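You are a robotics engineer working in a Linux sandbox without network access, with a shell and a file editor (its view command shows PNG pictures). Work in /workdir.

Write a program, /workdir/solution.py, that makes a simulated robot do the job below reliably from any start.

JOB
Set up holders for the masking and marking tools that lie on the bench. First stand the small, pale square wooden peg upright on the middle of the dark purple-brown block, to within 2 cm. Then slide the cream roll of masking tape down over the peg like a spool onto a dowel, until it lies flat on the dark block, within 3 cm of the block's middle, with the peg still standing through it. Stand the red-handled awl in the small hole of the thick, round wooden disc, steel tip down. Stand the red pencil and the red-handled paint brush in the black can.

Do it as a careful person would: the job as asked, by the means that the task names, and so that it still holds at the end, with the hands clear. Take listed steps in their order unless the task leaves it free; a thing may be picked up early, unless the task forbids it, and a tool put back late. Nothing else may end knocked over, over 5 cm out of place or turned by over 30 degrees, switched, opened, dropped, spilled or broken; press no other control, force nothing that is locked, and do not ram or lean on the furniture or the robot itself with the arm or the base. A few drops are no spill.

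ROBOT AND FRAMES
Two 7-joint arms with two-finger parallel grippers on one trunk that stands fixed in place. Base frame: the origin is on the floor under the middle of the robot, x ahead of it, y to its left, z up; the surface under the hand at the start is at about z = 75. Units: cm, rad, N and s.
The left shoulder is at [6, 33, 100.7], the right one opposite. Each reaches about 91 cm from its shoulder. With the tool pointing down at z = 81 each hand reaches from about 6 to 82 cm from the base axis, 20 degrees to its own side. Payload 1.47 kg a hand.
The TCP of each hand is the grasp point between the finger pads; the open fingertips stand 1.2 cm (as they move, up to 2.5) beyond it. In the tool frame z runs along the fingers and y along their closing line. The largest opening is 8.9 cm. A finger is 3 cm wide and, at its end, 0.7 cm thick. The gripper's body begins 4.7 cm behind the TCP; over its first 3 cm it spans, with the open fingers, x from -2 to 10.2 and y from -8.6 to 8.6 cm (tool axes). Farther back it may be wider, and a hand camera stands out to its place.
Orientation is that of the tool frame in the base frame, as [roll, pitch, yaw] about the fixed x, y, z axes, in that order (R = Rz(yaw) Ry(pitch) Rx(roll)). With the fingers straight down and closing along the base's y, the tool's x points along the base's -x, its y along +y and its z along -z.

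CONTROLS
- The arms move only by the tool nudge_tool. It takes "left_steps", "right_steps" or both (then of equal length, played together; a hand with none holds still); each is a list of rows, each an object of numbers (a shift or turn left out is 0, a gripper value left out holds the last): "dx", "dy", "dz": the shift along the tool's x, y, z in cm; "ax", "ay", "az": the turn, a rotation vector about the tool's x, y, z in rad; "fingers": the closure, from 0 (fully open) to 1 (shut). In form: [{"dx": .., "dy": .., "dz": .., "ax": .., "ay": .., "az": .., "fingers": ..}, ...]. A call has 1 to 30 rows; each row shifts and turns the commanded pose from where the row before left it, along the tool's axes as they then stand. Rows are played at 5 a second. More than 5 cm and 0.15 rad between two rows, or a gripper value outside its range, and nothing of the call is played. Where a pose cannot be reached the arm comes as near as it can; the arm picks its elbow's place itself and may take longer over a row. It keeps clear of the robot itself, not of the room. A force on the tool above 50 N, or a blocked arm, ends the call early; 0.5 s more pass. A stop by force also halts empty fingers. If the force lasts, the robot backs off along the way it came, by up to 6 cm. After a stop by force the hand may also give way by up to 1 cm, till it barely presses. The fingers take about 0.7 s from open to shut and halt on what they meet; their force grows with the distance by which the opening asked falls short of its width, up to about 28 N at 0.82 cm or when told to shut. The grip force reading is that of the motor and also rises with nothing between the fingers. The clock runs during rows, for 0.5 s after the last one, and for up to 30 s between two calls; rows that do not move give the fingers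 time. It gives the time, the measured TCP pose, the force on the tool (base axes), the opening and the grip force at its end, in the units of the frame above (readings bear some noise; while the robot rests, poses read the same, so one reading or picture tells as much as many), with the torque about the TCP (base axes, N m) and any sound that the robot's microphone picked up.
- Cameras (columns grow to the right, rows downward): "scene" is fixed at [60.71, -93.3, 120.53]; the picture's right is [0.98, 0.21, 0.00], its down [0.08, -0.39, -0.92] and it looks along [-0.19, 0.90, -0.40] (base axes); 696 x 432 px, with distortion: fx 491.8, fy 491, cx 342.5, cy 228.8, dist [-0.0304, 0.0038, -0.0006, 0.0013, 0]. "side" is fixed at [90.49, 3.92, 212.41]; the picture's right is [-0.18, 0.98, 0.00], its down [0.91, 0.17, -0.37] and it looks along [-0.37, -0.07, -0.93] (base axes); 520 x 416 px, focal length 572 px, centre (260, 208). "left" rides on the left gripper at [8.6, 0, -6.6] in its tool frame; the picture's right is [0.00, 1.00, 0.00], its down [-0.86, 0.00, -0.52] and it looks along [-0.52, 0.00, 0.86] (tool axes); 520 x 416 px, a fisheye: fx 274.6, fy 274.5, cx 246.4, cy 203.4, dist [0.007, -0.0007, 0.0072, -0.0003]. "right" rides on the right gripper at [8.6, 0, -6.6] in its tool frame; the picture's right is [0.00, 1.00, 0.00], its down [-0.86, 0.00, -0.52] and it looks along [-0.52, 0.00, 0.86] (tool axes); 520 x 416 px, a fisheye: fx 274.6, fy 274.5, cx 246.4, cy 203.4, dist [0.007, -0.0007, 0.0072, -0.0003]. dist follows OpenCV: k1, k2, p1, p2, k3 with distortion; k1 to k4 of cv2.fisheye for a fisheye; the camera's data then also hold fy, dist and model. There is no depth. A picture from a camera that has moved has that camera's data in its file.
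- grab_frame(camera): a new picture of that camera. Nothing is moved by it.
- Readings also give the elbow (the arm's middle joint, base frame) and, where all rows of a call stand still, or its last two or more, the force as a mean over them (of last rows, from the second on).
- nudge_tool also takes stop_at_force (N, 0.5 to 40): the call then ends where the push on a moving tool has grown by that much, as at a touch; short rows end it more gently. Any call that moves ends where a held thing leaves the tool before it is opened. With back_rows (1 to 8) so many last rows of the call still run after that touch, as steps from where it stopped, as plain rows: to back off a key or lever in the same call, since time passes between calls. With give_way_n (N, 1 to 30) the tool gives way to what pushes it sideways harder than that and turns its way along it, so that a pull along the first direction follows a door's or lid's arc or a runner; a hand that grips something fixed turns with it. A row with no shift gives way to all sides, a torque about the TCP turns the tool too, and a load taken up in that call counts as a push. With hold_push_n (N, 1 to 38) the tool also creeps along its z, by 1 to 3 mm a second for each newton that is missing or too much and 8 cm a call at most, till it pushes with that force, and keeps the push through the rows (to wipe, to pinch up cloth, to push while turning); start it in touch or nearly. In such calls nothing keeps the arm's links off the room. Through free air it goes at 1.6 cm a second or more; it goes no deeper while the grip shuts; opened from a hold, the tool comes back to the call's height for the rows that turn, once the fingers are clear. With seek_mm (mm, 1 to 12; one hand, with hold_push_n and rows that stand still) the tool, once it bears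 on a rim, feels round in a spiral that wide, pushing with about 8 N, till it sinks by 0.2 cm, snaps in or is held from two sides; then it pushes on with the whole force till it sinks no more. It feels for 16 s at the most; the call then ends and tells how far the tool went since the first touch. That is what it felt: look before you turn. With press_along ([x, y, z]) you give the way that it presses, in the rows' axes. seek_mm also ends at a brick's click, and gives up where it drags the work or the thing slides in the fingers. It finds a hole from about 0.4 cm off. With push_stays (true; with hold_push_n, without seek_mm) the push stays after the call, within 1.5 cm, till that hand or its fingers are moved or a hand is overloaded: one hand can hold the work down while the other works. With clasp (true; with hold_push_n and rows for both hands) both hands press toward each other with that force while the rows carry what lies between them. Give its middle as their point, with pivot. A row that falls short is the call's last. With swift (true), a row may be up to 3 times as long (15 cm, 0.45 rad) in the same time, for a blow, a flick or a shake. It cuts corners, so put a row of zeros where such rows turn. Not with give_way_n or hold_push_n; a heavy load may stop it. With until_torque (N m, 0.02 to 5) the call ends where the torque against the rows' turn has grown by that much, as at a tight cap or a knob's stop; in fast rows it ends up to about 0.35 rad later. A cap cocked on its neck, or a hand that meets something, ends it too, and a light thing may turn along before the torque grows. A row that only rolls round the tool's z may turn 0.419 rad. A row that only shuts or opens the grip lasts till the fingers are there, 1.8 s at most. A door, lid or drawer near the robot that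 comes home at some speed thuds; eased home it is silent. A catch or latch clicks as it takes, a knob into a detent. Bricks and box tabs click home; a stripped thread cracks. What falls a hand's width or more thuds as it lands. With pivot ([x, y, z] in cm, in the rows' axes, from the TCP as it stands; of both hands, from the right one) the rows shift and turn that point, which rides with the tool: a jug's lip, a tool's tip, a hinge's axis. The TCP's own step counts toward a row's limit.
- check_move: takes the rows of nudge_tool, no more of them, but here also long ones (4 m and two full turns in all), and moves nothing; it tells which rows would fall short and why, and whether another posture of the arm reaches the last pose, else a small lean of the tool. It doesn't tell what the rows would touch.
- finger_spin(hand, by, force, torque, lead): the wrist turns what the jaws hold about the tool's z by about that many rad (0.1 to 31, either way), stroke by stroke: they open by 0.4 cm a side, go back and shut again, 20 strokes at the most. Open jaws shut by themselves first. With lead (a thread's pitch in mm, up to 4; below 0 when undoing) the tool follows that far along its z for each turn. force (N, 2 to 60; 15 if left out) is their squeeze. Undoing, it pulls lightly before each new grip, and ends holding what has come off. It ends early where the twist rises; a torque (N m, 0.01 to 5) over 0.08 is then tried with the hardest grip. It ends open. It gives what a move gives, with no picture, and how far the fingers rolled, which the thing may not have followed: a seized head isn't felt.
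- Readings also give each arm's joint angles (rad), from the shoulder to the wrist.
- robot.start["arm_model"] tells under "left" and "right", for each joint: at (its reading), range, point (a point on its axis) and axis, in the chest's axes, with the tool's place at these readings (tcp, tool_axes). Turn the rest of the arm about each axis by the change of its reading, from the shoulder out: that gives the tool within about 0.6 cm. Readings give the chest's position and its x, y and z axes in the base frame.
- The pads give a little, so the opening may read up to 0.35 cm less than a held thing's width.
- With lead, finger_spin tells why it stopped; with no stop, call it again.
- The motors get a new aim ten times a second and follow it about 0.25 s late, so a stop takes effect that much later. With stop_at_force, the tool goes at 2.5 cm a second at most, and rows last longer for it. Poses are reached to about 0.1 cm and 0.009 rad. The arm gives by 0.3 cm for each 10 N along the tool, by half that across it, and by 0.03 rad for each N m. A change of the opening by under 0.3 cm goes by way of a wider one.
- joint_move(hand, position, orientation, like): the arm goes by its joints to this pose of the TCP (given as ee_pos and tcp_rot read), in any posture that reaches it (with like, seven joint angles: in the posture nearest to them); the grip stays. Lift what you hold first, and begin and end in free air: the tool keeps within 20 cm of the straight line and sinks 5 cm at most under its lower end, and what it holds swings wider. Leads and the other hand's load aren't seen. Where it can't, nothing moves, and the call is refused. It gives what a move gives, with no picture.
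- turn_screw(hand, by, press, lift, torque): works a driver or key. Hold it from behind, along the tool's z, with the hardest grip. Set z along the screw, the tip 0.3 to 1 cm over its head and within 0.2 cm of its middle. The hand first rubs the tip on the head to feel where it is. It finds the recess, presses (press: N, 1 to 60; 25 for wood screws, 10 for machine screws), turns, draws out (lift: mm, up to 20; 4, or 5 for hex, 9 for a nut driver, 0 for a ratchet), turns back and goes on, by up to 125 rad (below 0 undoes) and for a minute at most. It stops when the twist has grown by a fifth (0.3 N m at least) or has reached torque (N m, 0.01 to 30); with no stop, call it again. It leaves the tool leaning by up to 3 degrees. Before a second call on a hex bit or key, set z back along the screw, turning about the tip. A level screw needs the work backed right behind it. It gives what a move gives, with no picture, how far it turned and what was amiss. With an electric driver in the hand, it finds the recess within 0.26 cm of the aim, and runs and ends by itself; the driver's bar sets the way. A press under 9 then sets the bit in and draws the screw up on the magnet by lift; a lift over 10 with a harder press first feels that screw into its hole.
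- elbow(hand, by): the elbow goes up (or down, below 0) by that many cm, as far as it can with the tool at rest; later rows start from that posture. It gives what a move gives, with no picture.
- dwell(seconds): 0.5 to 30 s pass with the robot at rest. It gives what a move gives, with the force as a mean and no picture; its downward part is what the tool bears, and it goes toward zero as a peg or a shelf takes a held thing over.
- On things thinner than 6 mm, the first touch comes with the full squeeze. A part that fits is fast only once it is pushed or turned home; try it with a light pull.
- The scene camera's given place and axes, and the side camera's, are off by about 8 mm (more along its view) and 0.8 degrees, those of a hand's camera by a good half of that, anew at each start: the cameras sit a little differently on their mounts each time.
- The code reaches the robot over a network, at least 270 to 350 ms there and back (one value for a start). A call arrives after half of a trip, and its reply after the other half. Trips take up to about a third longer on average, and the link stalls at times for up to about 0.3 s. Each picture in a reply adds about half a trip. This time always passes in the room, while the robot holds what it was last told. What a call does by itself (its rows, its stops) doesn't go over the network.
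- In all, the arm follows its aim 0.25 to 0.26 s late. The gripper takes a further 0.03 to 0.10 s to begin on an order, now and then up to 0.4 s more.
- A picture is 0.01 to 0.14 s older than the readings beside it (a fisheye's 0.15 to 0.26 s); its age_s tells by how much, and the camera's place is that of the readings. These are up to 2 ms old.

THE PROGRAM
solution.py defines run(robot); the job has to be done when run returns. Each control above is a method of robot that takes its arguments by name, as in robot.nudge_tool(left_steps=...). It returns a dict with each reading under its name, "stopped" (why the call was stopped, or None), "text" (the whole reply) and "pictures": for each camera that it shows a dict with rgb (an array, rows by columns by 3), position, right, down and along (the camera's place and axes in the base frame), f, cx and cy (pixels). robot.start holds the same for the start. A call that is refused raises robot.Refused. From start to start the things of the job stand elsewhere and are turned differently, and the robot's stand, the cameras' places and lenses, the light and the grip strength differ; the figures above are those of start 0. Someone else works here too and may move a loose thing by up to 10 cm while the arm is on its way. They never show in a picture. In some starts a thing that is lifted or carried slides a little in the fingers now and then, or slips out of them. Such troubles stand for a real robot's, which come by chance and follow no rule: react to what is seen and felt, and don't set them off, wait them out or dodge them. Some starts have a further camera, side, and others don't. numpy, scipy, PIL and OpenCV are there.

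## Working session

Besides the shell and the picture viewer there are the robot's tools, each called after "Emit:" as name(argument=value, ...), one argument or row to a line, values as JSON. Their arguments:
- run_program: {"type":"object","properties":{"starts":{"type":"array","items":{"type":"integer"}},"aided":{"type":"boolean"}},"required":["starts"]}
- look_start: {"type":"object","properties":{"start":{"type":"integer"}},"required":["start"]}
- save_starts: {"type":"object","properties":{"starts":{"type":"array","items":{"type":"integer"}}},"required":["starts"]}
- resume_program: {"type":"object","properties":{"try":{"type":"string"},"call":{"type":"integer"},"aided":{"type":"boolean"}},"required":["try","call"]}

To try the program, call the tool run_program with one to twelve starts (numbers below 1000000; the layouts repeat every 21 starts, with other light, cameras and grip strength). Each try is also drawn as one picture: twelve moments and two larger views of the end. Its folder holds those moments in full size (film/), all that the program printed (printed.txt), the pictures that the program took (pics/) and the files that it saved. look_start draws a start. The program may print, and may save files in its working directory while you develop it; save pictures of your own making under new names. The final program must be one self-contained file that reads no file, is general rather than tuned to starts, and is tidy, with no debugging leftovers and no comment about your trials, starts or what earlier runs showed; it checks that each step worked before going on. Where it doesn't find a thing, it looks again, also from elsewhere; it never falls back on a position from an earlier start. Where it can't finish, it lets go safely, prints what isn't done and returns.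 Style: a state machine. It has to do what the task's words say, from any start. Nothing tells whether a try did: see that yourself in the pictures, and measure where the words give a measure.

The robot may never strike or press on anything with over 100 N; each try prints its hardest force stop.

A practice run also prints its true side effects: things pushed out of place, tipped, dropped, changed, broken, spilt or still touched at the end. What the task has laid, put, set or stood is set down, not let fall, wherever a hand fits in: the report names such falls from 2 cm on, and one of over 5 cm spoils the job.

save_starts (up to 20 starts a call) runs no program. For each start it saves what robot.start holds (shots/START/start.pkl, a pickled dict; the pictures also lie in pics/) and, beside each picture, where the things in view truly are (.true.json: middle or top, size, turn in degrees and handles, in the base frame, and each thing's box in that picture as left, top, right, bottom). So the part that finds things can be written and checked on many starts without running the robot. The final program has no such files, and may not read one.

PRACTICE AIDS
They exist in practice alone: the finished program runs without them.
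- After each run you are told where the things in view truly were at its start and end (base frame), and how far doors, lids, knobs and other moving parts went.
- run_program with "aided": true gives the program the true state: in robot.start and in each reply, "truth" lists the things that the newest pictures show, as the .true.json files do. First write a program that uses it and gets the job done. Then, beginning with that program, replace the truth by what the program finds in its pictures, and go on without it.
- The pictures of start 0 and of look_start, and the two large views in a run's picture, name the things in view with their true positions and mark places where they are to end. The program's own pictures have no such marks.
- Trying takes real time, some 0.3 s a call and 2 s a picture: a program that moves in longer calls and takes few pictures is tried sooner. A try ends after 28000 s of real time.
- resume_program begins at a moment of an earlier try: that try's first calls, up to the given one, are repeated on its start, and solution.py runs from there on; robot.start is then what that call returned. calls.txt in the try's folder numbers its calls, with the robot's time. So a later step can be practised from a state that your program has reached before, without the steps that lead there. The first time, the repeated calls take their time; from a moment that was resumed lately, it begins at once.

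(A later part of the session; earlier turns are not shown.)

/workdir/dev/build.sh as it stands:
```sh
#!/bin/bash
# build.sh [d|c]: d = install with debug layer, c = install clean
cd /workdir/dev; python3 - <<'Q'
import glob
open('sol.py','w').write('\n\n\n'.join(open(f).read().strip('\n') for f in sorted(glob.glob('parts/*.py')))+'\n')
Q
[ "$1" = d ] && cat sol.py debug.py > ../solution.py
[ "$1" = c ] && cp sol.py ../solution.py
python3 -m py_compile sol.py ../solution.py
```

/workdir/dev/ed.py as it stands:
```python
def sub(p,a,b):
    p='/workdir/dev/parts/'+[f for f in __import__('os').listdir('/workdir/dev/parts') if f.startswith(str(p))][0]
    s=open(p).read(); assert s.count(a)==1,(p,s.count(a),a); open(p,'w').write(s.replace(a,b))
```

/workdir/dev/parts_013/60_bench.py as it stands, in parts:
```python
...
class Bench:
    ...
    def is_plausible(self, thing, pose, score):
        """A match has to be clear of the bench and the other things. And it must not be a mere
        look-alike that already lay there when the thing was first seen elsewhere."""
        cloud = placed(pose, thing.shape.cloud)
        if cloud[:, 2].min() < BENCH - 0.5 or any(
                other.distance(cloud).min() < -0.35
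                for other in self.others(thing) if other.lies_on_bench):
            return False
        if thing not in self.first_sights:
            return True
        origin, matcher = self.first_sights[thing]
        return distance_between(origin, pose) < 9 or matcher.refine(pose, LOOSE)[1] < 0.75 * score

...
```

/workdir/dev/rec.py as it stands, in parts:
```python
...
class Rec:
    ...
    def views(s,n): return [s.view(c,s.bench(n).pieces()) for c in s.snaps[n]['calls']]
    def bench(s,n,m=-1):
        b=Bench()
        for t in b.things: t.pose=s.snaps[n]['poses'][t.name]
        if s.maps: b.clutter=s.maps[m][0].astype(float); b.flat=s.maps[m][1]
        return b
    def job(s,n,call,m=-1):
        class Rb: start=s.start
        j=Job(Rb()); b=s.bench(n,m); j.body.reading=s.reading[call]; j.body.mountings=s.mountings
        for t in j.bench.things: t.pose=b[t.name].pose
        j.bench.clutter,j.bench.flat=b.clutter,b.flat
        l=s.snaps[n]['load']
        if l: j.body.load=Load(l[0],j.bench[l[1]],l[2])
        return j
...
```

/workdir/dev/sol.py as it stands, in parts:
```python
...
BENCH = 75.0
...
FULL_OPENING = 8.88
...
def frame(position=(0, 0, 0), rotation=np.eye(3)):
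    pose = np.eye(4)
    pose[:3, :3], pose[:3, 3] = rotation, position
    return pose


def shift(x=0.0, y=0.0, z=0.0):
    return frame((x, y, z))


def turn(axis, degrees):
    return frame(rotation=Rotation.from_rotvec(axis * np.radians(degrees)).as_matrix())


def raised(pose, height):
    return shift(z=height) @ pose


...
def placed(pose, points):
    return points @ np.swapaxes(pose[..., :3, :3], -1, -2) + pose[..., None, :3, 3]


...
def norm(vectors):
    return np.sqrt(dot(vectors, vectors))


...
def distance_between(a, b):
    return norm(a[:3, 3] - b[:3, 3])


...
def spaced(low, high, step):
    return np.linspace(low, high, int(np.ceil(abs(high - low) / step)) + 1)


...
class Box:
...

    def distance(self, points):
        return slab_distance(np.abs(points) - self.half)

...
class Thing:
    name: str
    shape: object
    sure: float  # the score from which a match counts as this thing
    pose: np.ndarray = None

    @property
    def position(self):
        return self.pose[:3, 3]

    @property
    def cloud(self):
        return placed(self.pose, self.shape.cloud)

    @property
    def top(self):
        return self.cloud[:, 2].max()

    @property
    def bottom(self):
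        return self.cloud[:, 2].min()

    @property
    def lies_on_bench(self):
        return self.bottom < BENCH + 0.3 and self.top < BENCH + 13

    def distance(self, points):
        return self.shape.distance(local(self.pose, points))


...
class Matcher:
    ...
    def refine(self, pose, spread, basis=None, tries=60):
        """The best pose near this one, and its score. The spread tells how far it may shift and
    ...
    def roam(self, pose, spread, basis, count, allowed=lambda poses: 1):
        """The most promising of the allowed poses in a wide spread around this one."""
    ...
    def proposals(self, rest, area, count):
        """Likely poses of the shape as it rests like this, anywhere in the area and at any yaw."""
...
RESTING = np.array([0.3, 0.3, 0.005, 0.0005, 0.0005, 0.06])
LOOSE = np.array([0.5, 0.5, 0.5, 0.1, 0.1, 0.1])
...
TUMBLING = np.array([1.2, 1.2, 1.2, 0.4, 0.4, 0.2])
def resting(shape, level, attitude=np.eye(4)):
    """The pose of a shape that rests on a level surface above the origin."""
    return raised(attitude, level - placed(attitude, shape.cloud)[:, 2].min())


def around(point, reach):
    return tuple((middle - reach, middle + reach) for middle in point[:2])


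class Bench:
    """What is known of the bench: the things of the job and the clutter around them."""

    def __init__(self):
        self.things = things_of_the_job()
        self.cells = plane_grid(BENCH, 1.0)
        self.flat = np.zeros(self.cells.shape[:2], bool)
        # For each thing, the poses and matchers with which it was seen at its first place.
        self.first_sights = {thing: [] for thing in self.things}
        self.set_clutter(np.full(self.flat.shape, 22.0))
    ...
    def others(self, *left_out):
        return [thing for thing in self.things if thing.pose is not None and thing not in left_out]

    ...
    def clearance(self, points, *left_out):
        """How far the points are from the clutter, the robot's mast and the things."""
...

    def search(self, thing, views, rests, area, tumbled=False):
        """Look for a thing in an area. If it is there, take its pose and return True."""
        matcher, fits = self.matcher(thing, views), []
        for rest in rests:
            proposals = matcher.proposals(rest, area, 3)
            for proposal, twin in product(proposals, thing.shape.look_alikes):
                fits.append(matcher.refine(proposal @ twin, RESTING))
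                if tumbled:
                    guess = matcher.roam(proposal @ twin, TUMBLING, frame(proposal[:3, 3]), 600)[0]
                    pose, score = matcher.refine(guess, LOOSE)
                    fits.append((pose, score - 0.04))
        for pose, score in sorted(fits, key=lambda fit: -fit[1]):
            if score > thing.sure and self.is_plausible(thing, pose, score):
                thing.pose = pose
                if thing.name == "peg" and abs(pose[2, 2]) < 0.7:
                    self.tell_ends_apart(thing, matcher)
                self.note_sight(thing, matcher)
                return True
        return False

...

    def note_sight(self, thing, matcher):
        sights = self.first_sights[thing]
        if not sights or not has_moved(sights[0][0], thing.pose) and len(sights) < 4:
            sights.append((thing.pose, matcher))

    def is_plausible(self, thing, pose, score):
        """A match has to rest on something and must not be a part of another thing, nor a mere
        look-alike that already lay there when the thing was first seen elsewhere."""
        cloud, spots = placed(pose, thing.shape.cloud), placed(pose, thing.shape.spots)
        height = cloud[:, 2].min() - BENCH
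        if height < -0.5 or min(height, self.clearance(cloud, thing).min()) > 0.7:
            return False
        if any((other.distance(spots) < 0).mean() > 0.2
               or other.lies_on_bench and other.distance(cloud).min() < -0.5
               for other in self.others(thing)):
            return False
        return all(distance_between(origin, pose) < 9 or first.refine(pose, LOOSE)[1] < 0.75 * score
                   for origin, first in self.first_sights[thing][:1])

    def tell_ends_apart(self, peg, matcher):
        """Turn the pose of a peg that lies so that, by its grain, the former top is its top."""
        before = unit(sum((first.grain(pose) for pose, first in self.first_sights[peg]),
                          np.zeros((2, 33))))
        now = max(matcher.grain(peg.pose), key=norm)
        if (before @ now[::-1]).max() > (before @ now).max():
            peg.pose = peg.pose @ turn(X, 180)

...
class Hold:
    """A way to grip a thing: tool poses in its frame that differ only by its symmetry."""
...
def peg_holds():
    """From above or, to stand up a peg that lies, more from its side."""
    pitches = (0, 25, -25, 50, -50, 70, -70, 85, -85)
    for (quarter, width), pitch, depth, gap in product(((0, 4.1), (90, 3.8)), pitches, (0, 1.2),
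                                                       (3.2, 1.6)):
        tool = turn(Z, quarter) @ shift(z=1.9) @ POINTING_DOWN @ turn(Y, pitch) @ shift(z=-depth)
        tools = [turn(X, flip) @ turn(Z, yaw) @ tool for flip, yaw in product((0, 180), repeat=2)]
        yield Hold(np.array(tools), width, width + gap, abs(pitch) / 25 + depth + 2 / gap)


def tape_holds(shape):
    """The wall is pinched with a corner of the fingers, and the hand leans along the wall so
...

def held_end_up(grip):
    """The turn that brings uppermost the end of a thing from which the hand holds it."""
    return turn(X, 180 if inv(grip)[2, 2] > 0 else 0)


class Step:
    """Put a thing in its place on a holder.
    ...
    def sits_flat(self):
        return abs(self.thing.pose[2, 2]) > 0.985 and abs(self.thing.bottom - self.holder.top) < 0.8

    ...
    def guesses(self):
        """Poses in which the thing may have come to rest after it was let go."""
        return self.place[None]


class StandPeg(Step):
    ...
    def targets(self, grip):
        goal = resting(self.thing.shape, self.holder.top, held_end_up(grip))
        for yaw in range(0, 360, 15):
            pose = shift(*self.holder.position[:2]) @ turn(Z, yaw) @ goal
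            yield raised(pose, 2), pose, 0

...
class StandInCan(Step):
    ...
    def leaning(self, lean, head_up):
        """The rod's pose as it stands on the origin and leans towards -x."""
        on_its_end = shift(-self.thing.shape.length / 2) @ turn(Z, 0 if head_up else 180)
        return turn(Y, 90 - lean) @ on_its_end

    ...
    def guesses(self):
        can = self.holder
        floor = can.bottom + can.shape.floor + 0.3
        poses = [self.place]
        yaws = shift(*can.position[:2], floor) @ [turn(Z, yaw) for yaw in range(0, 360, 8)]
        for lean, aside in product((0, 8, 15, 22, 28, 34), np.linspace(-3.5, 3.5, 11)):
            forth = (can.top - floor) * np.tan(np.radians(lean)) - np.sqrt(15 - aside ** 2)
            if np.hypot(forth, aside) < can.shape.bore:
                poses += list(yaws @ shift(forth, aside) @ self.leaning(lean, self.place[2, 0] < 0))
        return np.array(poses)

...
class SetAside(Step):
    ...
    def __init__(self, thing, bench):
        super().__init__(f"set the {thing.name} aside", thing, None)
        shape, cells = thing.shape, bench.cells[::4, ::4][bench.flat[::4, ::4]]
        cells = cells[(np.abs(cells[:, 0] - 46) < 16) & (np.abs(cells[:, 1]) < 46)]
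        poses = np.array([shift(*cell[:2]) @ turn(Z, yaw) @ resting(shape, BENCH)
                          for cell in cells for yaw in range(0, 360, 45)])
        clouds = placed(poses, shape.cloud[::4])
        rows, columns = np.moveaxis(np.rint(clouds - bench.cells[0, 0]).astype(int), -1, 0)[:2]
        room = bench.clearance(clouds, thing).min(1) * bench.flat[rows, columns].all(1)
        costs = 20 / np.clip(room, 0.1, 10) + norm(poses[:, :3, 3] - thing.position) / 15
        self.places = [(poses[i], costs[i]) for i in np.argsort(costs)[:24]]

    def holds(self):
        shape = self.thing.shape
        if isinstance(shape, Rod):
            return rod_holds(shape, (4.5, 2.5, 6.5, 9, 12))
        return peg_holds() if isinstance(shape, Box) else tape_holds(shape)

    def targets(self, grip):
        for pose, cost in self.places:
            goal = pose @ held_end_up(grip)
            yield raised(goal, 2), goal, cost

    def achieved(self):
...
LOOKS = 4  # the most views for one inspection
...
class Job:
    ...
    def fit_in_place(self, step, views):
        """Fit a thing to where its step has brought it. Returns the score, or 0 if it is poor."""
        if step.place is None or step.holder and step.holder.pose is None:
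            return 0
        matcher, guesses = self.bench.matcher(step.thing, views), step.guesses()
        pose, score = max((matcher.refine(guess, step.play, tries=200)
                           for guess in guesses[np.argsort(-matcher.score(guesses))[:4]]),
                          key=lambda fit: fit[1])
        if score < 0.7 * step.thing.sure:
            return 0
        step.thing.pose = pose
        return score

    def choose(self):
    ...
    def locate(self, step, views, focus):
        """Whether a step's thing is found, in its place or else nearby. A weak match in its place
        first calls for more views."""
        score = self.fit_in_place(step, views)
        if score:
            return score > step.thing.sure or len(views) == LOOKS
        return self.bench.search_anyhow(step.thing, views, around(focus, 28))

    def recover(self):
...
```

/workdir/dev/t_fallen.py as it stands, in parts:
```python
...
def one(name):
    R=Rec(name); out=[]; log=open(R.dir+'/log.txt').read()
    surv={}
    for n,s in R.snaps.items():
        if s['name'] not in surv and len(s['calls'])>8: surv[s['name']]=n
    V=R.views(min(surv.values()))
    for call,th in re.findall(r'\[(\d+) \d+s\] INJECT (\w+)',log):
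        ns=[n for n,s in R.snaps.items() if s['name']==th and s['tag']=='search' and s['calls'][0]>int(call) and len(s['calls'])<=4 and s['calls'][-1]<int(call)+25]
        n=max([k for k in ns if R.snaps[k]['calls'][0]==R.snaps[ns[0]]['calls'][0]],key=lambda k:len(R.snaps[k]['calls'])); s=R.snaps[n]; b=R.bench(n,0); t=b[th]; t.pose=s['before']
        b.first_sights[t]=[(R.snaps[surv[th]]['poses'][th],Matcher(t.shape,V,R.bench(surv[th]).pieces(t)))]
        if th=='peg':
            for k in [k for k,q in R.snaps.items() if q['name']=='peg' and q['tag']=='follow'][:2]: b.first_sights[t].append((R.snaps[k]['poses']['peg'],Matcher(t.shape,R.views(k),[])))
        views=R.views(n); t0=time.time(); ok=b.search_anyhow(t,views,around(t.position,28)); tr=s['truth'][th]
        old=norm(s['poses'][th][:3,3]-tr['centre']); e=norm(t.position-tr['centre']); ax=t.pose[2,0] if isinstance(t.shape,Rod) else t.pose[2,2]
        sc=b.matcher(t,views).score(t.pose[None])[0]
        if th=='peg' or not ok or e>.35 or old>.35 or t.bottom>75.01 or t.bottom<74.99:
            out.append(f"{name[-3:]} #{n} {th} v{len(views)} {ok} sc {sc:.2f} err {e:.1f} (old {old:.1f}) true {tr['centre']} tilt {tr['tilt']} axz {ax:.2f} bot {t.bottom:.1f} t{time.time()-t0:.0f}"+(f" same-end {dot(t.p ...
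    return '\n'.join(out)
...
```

View /tmp/m.png

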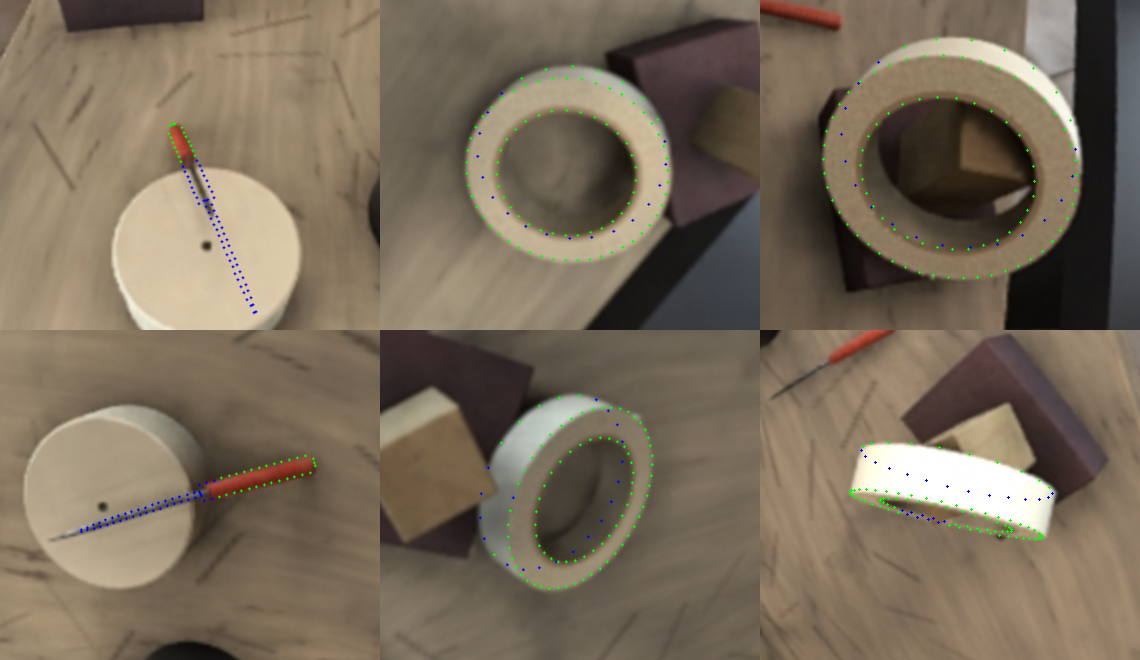

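```bash
cd /workdir/dev; PYTHONPATH=. python3 - <<'Q'
from ed import sub
s=open('parts/60_bench.py').read()
a=s.index('    def search(self'); b=s.index('    def note_sight(self')
s=s[:a]+'''    def search(self, thing, views, rests, area, tumbled=False, lenience=1.0):
        """Look in an area for a thing that rests in one of these ways, or else is tumbled. If it
        is there, take its pose and return True."""
        matcher = self.matcher(thing, views)
        fits = [matcher.refine(proposal @ twin, RESTING) for rest in rests
                for proposal, twin in product(matcher.proposals(rest, area, 3),
                                              thing.shape.look_alikes)]
        for level, _ in best_first(fits)[:10 if tumbled else 0]:
            guess = matcher.roam(level, TUMBLING, frame(level[:3, 3]), 600)[0]
            pose, score = matcher.refine(guess, LOOSE)
            fits.append((pose, 0.88 * score))
        for pose, score in best_first(fits):
            if score > lenience * thing.sure and self.is_plausible(thing, pose, score):
                thing.pose = pose
                if thing.name == "peg" and abs(pose[2, 2]) < 0.7:
                    self.tell_ends_apart(thing, matcher)
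                self.note_sight(thing, matcher)
                return True
        return False

    def search_anyhow(self, thing, views, area, lenience=1.0):
        """Look for a thing that may have fallen over, or may lie or lean on something."""
        attitudes = [np.eye(4)] + ([turn(Y, 90)] if thing.name == "peg" else [])
        rests = [resting(thing.shape, BENCH + level, attitude)
                 for level in (0, 2.3, 4.5, 9) for attitude in attitudes]
        return self.search(thing, views, rests, area, True, lenience)

'''+s[b:]
open('parts/60_bench.py','w').write(s)
sub(60,'''class Bench:
''','''def best_first(fits):
    return sorted(fits, key=lambda fit: -fit[1])


class Bench:
''')
sub(60,'.min() < -0.5\n','.min() < -0.35\n')
sub(20,'''    def distance(self, points):
        return self.shape.distance(local''','''    @property
    def is_level(self):
        return np.abs(self.pose[2, :3]).max() > 0.9995

    def distance(self, points):
        return self.shape.distance(local''')
sub(90,'''        """Whether a step's thing is found, in its place or else nearby. A weak match in its place
        first calls for more views."""
        score = self.fit_in_place(step, views)
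        if score:
            return score > step.thing.sure or len(views) == LOOKS
        return self.bench.search_anyhow(step.thing, views, around(focus, 28))
''','''        """Whether a step's thing is found, in its place or else nearby. A weak match, or one that
        leans out of its place, first calls for more views."""
        thing, last = step.thing, len(views) == LOOKS
        score = self.fit_in_place(step, views)
        if score:
            return last or score > thing.sure
        found = self.bench.search_anyhow(thing, views, around(focus, 28), 0.68 if last else 1)
        return found and (last or thing.is_level)
''')
# in the can without having been brought there
sub(90,'''        """Fit a thing to where its step has brought it. Returns the score, or 0 if it is poor."""
        if step.place is None or step.holder and step.holder.pose is None:
            return 0
        matcher, guesses = self.bench.matcher(step.thing, views), step.guesses()
        pose, score = max((matcher.refine(guess, step.play, tries=200)
                           for guess in guesses[np.argsort(-matcher.score(guesses))[:4]]),
                          key=lambda fit: fit[1])
        if score < 0.7 * step.thing.sure:
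            return 0
        step.thing.pose = pose
        return score
''','''        """Fit a thing to its place, where it was brought or may have fallen. Returns the score,
        or 0 if the match is poor."""
        thing = step.thing
        guesses = [] if step.holder and step.holder.pose is None else np.array(step.guesses())
        if not len(guesses):
            return 0
        matcher = self.bench.matcher(thing, views)
        pose, score = best_first(matcher.refine(guess, step.play, tries=200)
                                 for guess in guesses[np.argsort(-matcher.score(guesses))[:4]])[0]
        if step.place is not None:
            found = score > 0.7 * thing.sure
        else:
            found = score > thing.sure and not self.bench.is_part_of_another(thing, pose)
        if found:
            thing.pose = pose
        return score if found else 0
''')
sub(80,'''        return self.place[None]
''','''        return [] if self.place is None else [self.place]
''')
sub(80,'''        poses = [self.place]
''','''        poses = super().guesses()
        ends = [place[2, 0] < 0 for place in poses] or (True, False)
''')
sub(80,'''        for lean, aside in product((0, 8, 15, 22, 28, 34), np.linspace(-3.5, 3.5, 11)):''','''        for head_up, lean, aside in product(ends, (0, 8, 15, 22, 28, 34), spaced(-3.5, 3.5, 0.7)):''')
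sub(80,'''self.leaning(lean, self.place[2, 0] < 0))
        return np.array(poses)''','''self.leaning(lean, head_up))
        return poses''')
s=open('parts/60_bench.py').read()
a=s.index('    def is_plausible(self'); b=s.index('        return all(distance_between(origin')
s=s[:a]+'''    def is_part_of_another(self, thing, pose):
        spots = placed(pose, thing.shape.spots)
        return any((other.distance(spots) < 0).mean() > 0.2 for other in self.others(thing))

    def is_plausible(self, thing, pose, score):
        """A match has to rest on something and to be clear of the other things. And it must not
        be a mere look-alike that already lay there when the thing was first seen elsewhere."""
        cloud = placed(pose, thing.shape.cloud)
        height = cloud[:, 2].min() - BENCH
        if height < -0.5 or min(height, self.clearance(cloud, thing).min()) > 0.7:
            return False
        if self.is_part_of_another(thing, pose) or any(
                other.distance(cloud).min() < -0.35
                for other in self.others(thing) if other.lies_on_bench):
            return False
'''+s[b:]
open('parts/60_bench.py','w').write(s)
# peg holds: only from its top; aside also end to end
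sub(80,'''        tools = [turn(X, flip) @ turn(Z, yaw) @ tool for flip, yaw in product((0, 180), repeat=2)]
        yield Hold(np.array(tools), width, width + gap, abs(pitch) / 25 + depth + 2 / gap)
''','''        yield Hold(np.array([tool, turn(Z, 180) @ tool]), width, width + gap,
                   abs(pitch) / 25 + depth + 2 / gap)


def end_to_end_holds(shape):
    """For a peg that lies with a side against something."""
    length = 2 * shape.half[2]
    for quarter in (0, 90):
        tool = turn(Z, quarter) @ turn(X, 90) @ shift(z=-0.5)
        tools = [turn(Z, yaw) @ tool @ turn(Z, flip) for yaw, flip in product((0, 180), repeat=2)]
        yield Hold(np.array(tools), length, FULL_OPENING, 7)
''')
sub(80,'''def held_end_up(grip):
    """The turn that brings uppermost the end of a thing from which the hand holds it."""
    return turn(X, 180 if inv(grip)[2, 2] > 0 else 0)


''','')
sub(80,'''self.holder.top, held_end_up(grip))''','''self.holder.top)''')
sub(80,'''        poses = np.array([shift(*cell[:2]) @ turn(Z, yaw) @ resting(shape, BENCH)
                          for cell in cells for yaw in range(0, 360, 45)])
        clouds = placed(poses, shape.cloud[::4])
''','''        poses = np.array([shift(*cell[:2]) @ turn(Z, yaw)
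                          for cell in cells for yaw in range(0, 360, 45)])
        clouds = placed(poses @ resting(shape, BENCH), shape.cloud[::4])
''')
sub(80,'''norm(poses[:, :3, 3] - thing.position) / 15''','''norm(poses[:, :2, 3] - thing.position[:2]) / 15''')
sub(80,'''        return peg_holds() if isinstance(shape, Box) else tape_holds(shape)
''','''        if isinstance(shape, Box):
            return [*peg_holds(), *end_to_end_holds(shape)]
        return tape_holds(shape)
''')
sub(80,'''        for pose, cost in self.places:
            goal = pose @ held_end_up(grip)
            yield raised(goal, 2), goal, cost
''','''        """A box goes down on whichever face suits the hand."""
        shape, attitudes = self.thing.shape, [np.eye(4)]
        if isinstance(shape, Box):
            attitudes += [turn(axis, angle) for axis, angle in product((X, Y), (90, -90))]
        rest = resting(shape, BENCH, min(attitudes, key=lambda way: (way @ inv(grip))[2, 2]))
        return [(raised(place @ rest, 2), place @ rest, cost) for place, cost in self.places]
''')
Q
bash build.sh; awk 'length>100' sol.py; python3 - <<'Q'
s=open('t_fallen.py').read()
s=s.replace("ok=b.search_anyhow(t,views,around(t.position,28));","""j=R.job(n,s['calls'][-1],0); j.bench.first_sights[j.bench[th]]=b.first_sights[t]; b=j.bench; t=b[th]; t.pose=s['before']; st=[x for x in j.steps if x.thing is t][0]; ok=j.locate(st,views,t.position.copy());""")
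open('t_fallen.py','w').write(s)
Q
OMP_NUM_THREADS=1 OPENBLAS_NUM_THREADS=1 timeout 570 python3 t_fallen.py '014_start*'
```

```text
312 #16 peg v2 True sc 0.50 err 0.1 (old 0.1) true [41.8, 3.5, 76.9] tilt 90 axz -0.00 bot 74.8 t6 same-end -1
312 #82 brush v2 True sc 0.66 err 0.4 (old 0.3) true [35.5, -29.2, 75.6] tilt 179 axz -0.00 bot 75.0 t11
313 #12 peg v2 True sc 0.65 err 0.1 (old 0.2) true [44.9, 17.2, 76.9] tilt 90 axz 0.00 bot 75.0 t8 same-end 1
313 #61 pencil v4 True sc 0.81 err 0.2 (old 15.5) true [55.1, -15.2, 83.2] tilt 97 axz 0.89 bot 75.5 t3
313 #90 brush v2 True sc 0.51 err 20.5 (old 0.1) true [50.0, -31.9, 75.7] tilt 0 axz -0.84 bot 75.5 t1
314 #12 peg v2 True sc 0.53 err 0.1 (old 0.1) true [33.4, 26.7, 78.9] tilt 180 axz 1.00 bot 75.0 t9 same-end 1
315 #12 peg v2 True sc 0.58 err 0.2 (old 0.2) true [65.2, -0.2, 77.0] tilt 90 axz -0.00 bot 74.8 t10 same-end 1
315 #64 pencil v4 True sc 0.74 err 0.1 (old 19.0) true [59.4, -16.9, 82.5] tilt 71 axz -0.81 bot 75.5 t3
316 #15 peg v3 True sc 0.45 err 0.3 (old 0.3) true [42.9, -19.8, 76.9] tilt 90 axz -0.00 bot 74.8 t9 same-end 1
316 #33 tape v4 True sc 0.42 err 0.1 (old 9.3) true [35.3, 4.8, 85.1] tilt 57 axz 0.55 bot 79.8 t7
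316 #88 pencil v2 False sc 0.83 err 0.2 (old 1.8) true [61.2, -21.0, 76.0] tilt 44 axz 0.08 bot 75.1 t9
316 #105 brush v2 True sc 0.62 err 14.1 (old 0.3) true [62.2, -12.9, 75.7] tilt 0 axz -1.00 bot 75.6 t2
317 #12 peg v2 True sc 0.50 err 0.1 (old 0.1) true [50.5, 1.3, 76.9] tilt 90 axz 0.00 bot 75.0 t7 same-end -1
317 #26 tape v2 True sc 0.83 err 0.1 (old 0.1) true [39.7, 7.1, 80.7] tilt 0 axz 1.00 bot 79.5 t4
318 #18 peg v4 True sc 0.40 err 86.6 (old 93.8) true [32.3, -27.9, 1.9] tilt 90 axz 0.97 bot 78.5 t15 same-end 1
318 #67 awl v2 False sc 0.00 err 13.1 (old 13.1) true [43.9, -19.7, 79.8] tilt 127 axz -1.00 bot 84.9 t7
318 #147 brush v2 True sc 0.75 err 0.3 (old 0.4) true [53.1, -31.4, 75.6] tilt 179 axz 0.00 bot 75.0 t10
319 #12 peg v2 False sc 0.60 err 0.3 (old 0.6) true [40.9, -3.3, 77.5] tilt 98 axz -0.13 bot 74.7 t9 same-end -1
319 #28 tape v3 False sc 0.06 err 13.5 (old 13.5) true [31.6, 13.4, 78.5] tilt 26 axz 1.00 bot 90.3 t5
319 #80 brush v2 True sc 0.53 err 17.0 (old 0.2) true [44.4, -35.0, 75.7] tilt 0 axz -0.83 bot 75.0 t2
320 #12 peg v2 True sc 0.52 err 0.5 (old 0.5) true [53.9, -1.3, 77.3] tilt 89 axz 0.00 bot 74.9 t9 same-end 1
320 #26 tape v2 True sc 0.69 err 0.7 (old 0.7) true [45.6, 8.0, 76.9] tilt 7 axz 1.00 bot 75.0 t3
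320 #44 awl v2 True sc 0.76 err 0.1 (old 0.0) true [53.4, -19.3, 80.0] tilt 89 axz -0.00 bot 79.5 t8
321 #12 peg v2 False sc 0.64 err 1.8 (old 0.2) true [47.8, 10.6, 77.0] tilt 90 axz 0.63 bot 74.8 t10 same-end -1
321 #46 awl v2 False sc 0.07 err 91.1 (old 85.6) true [18.4, -14.5, 5.0] tilt 89 axz -0.68 bot 85.8 t9
321 #149 brush v2 True sc 0.51 err 20.5 (old 0.4) true [82.5, -15.2, 75.7] tilt 1 axz -0.99 bot 75.3 t2
```

```bash
cd /workdir/dev; wc -l parts/* parts_013/*; cat build.sh
```

```text
   135 parts/10_head.py
   177 parts/20_shapes.py
   219 parts/30_body.py
   183 parts/40_views.py
   185 parts/50_fitting.py
   175 parts/60_bench.py
   301 parts/70_planner.py
   279 parts/80_steps.py
   419 parts/90_job.py
   135 parts_013/10_head.py
   173 parts_013/20_shapes.py
   219 parts_013/30_body.py
   183 parts_013/40_views.py
   157 parts_013/50_fitting.py
   146 parts_013/60_bench.py
   301 parts_013/70_planner.py
   269 parts_013/80_steps.py
   414 parts_013/90_job.py
  4070 total
#!/bin/bash
# build.sh [d|c]: d = install with debug layer, c = install clean
cd /workdir/dev; python3 - <<'Q'
import glob
open('sol.py','w').write('\n\n\n'.join(open(f).read().strip('\n') for f in sorted(glob.glob('parts/*.py')))+'\n')
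Q
[ "$1" = d ] && cat sol.py debug.py > ../solution.py
[ "$1" = c ] && cp sol.py ../solution.py
python3 -m py_compile sol.py ../solution.py
```

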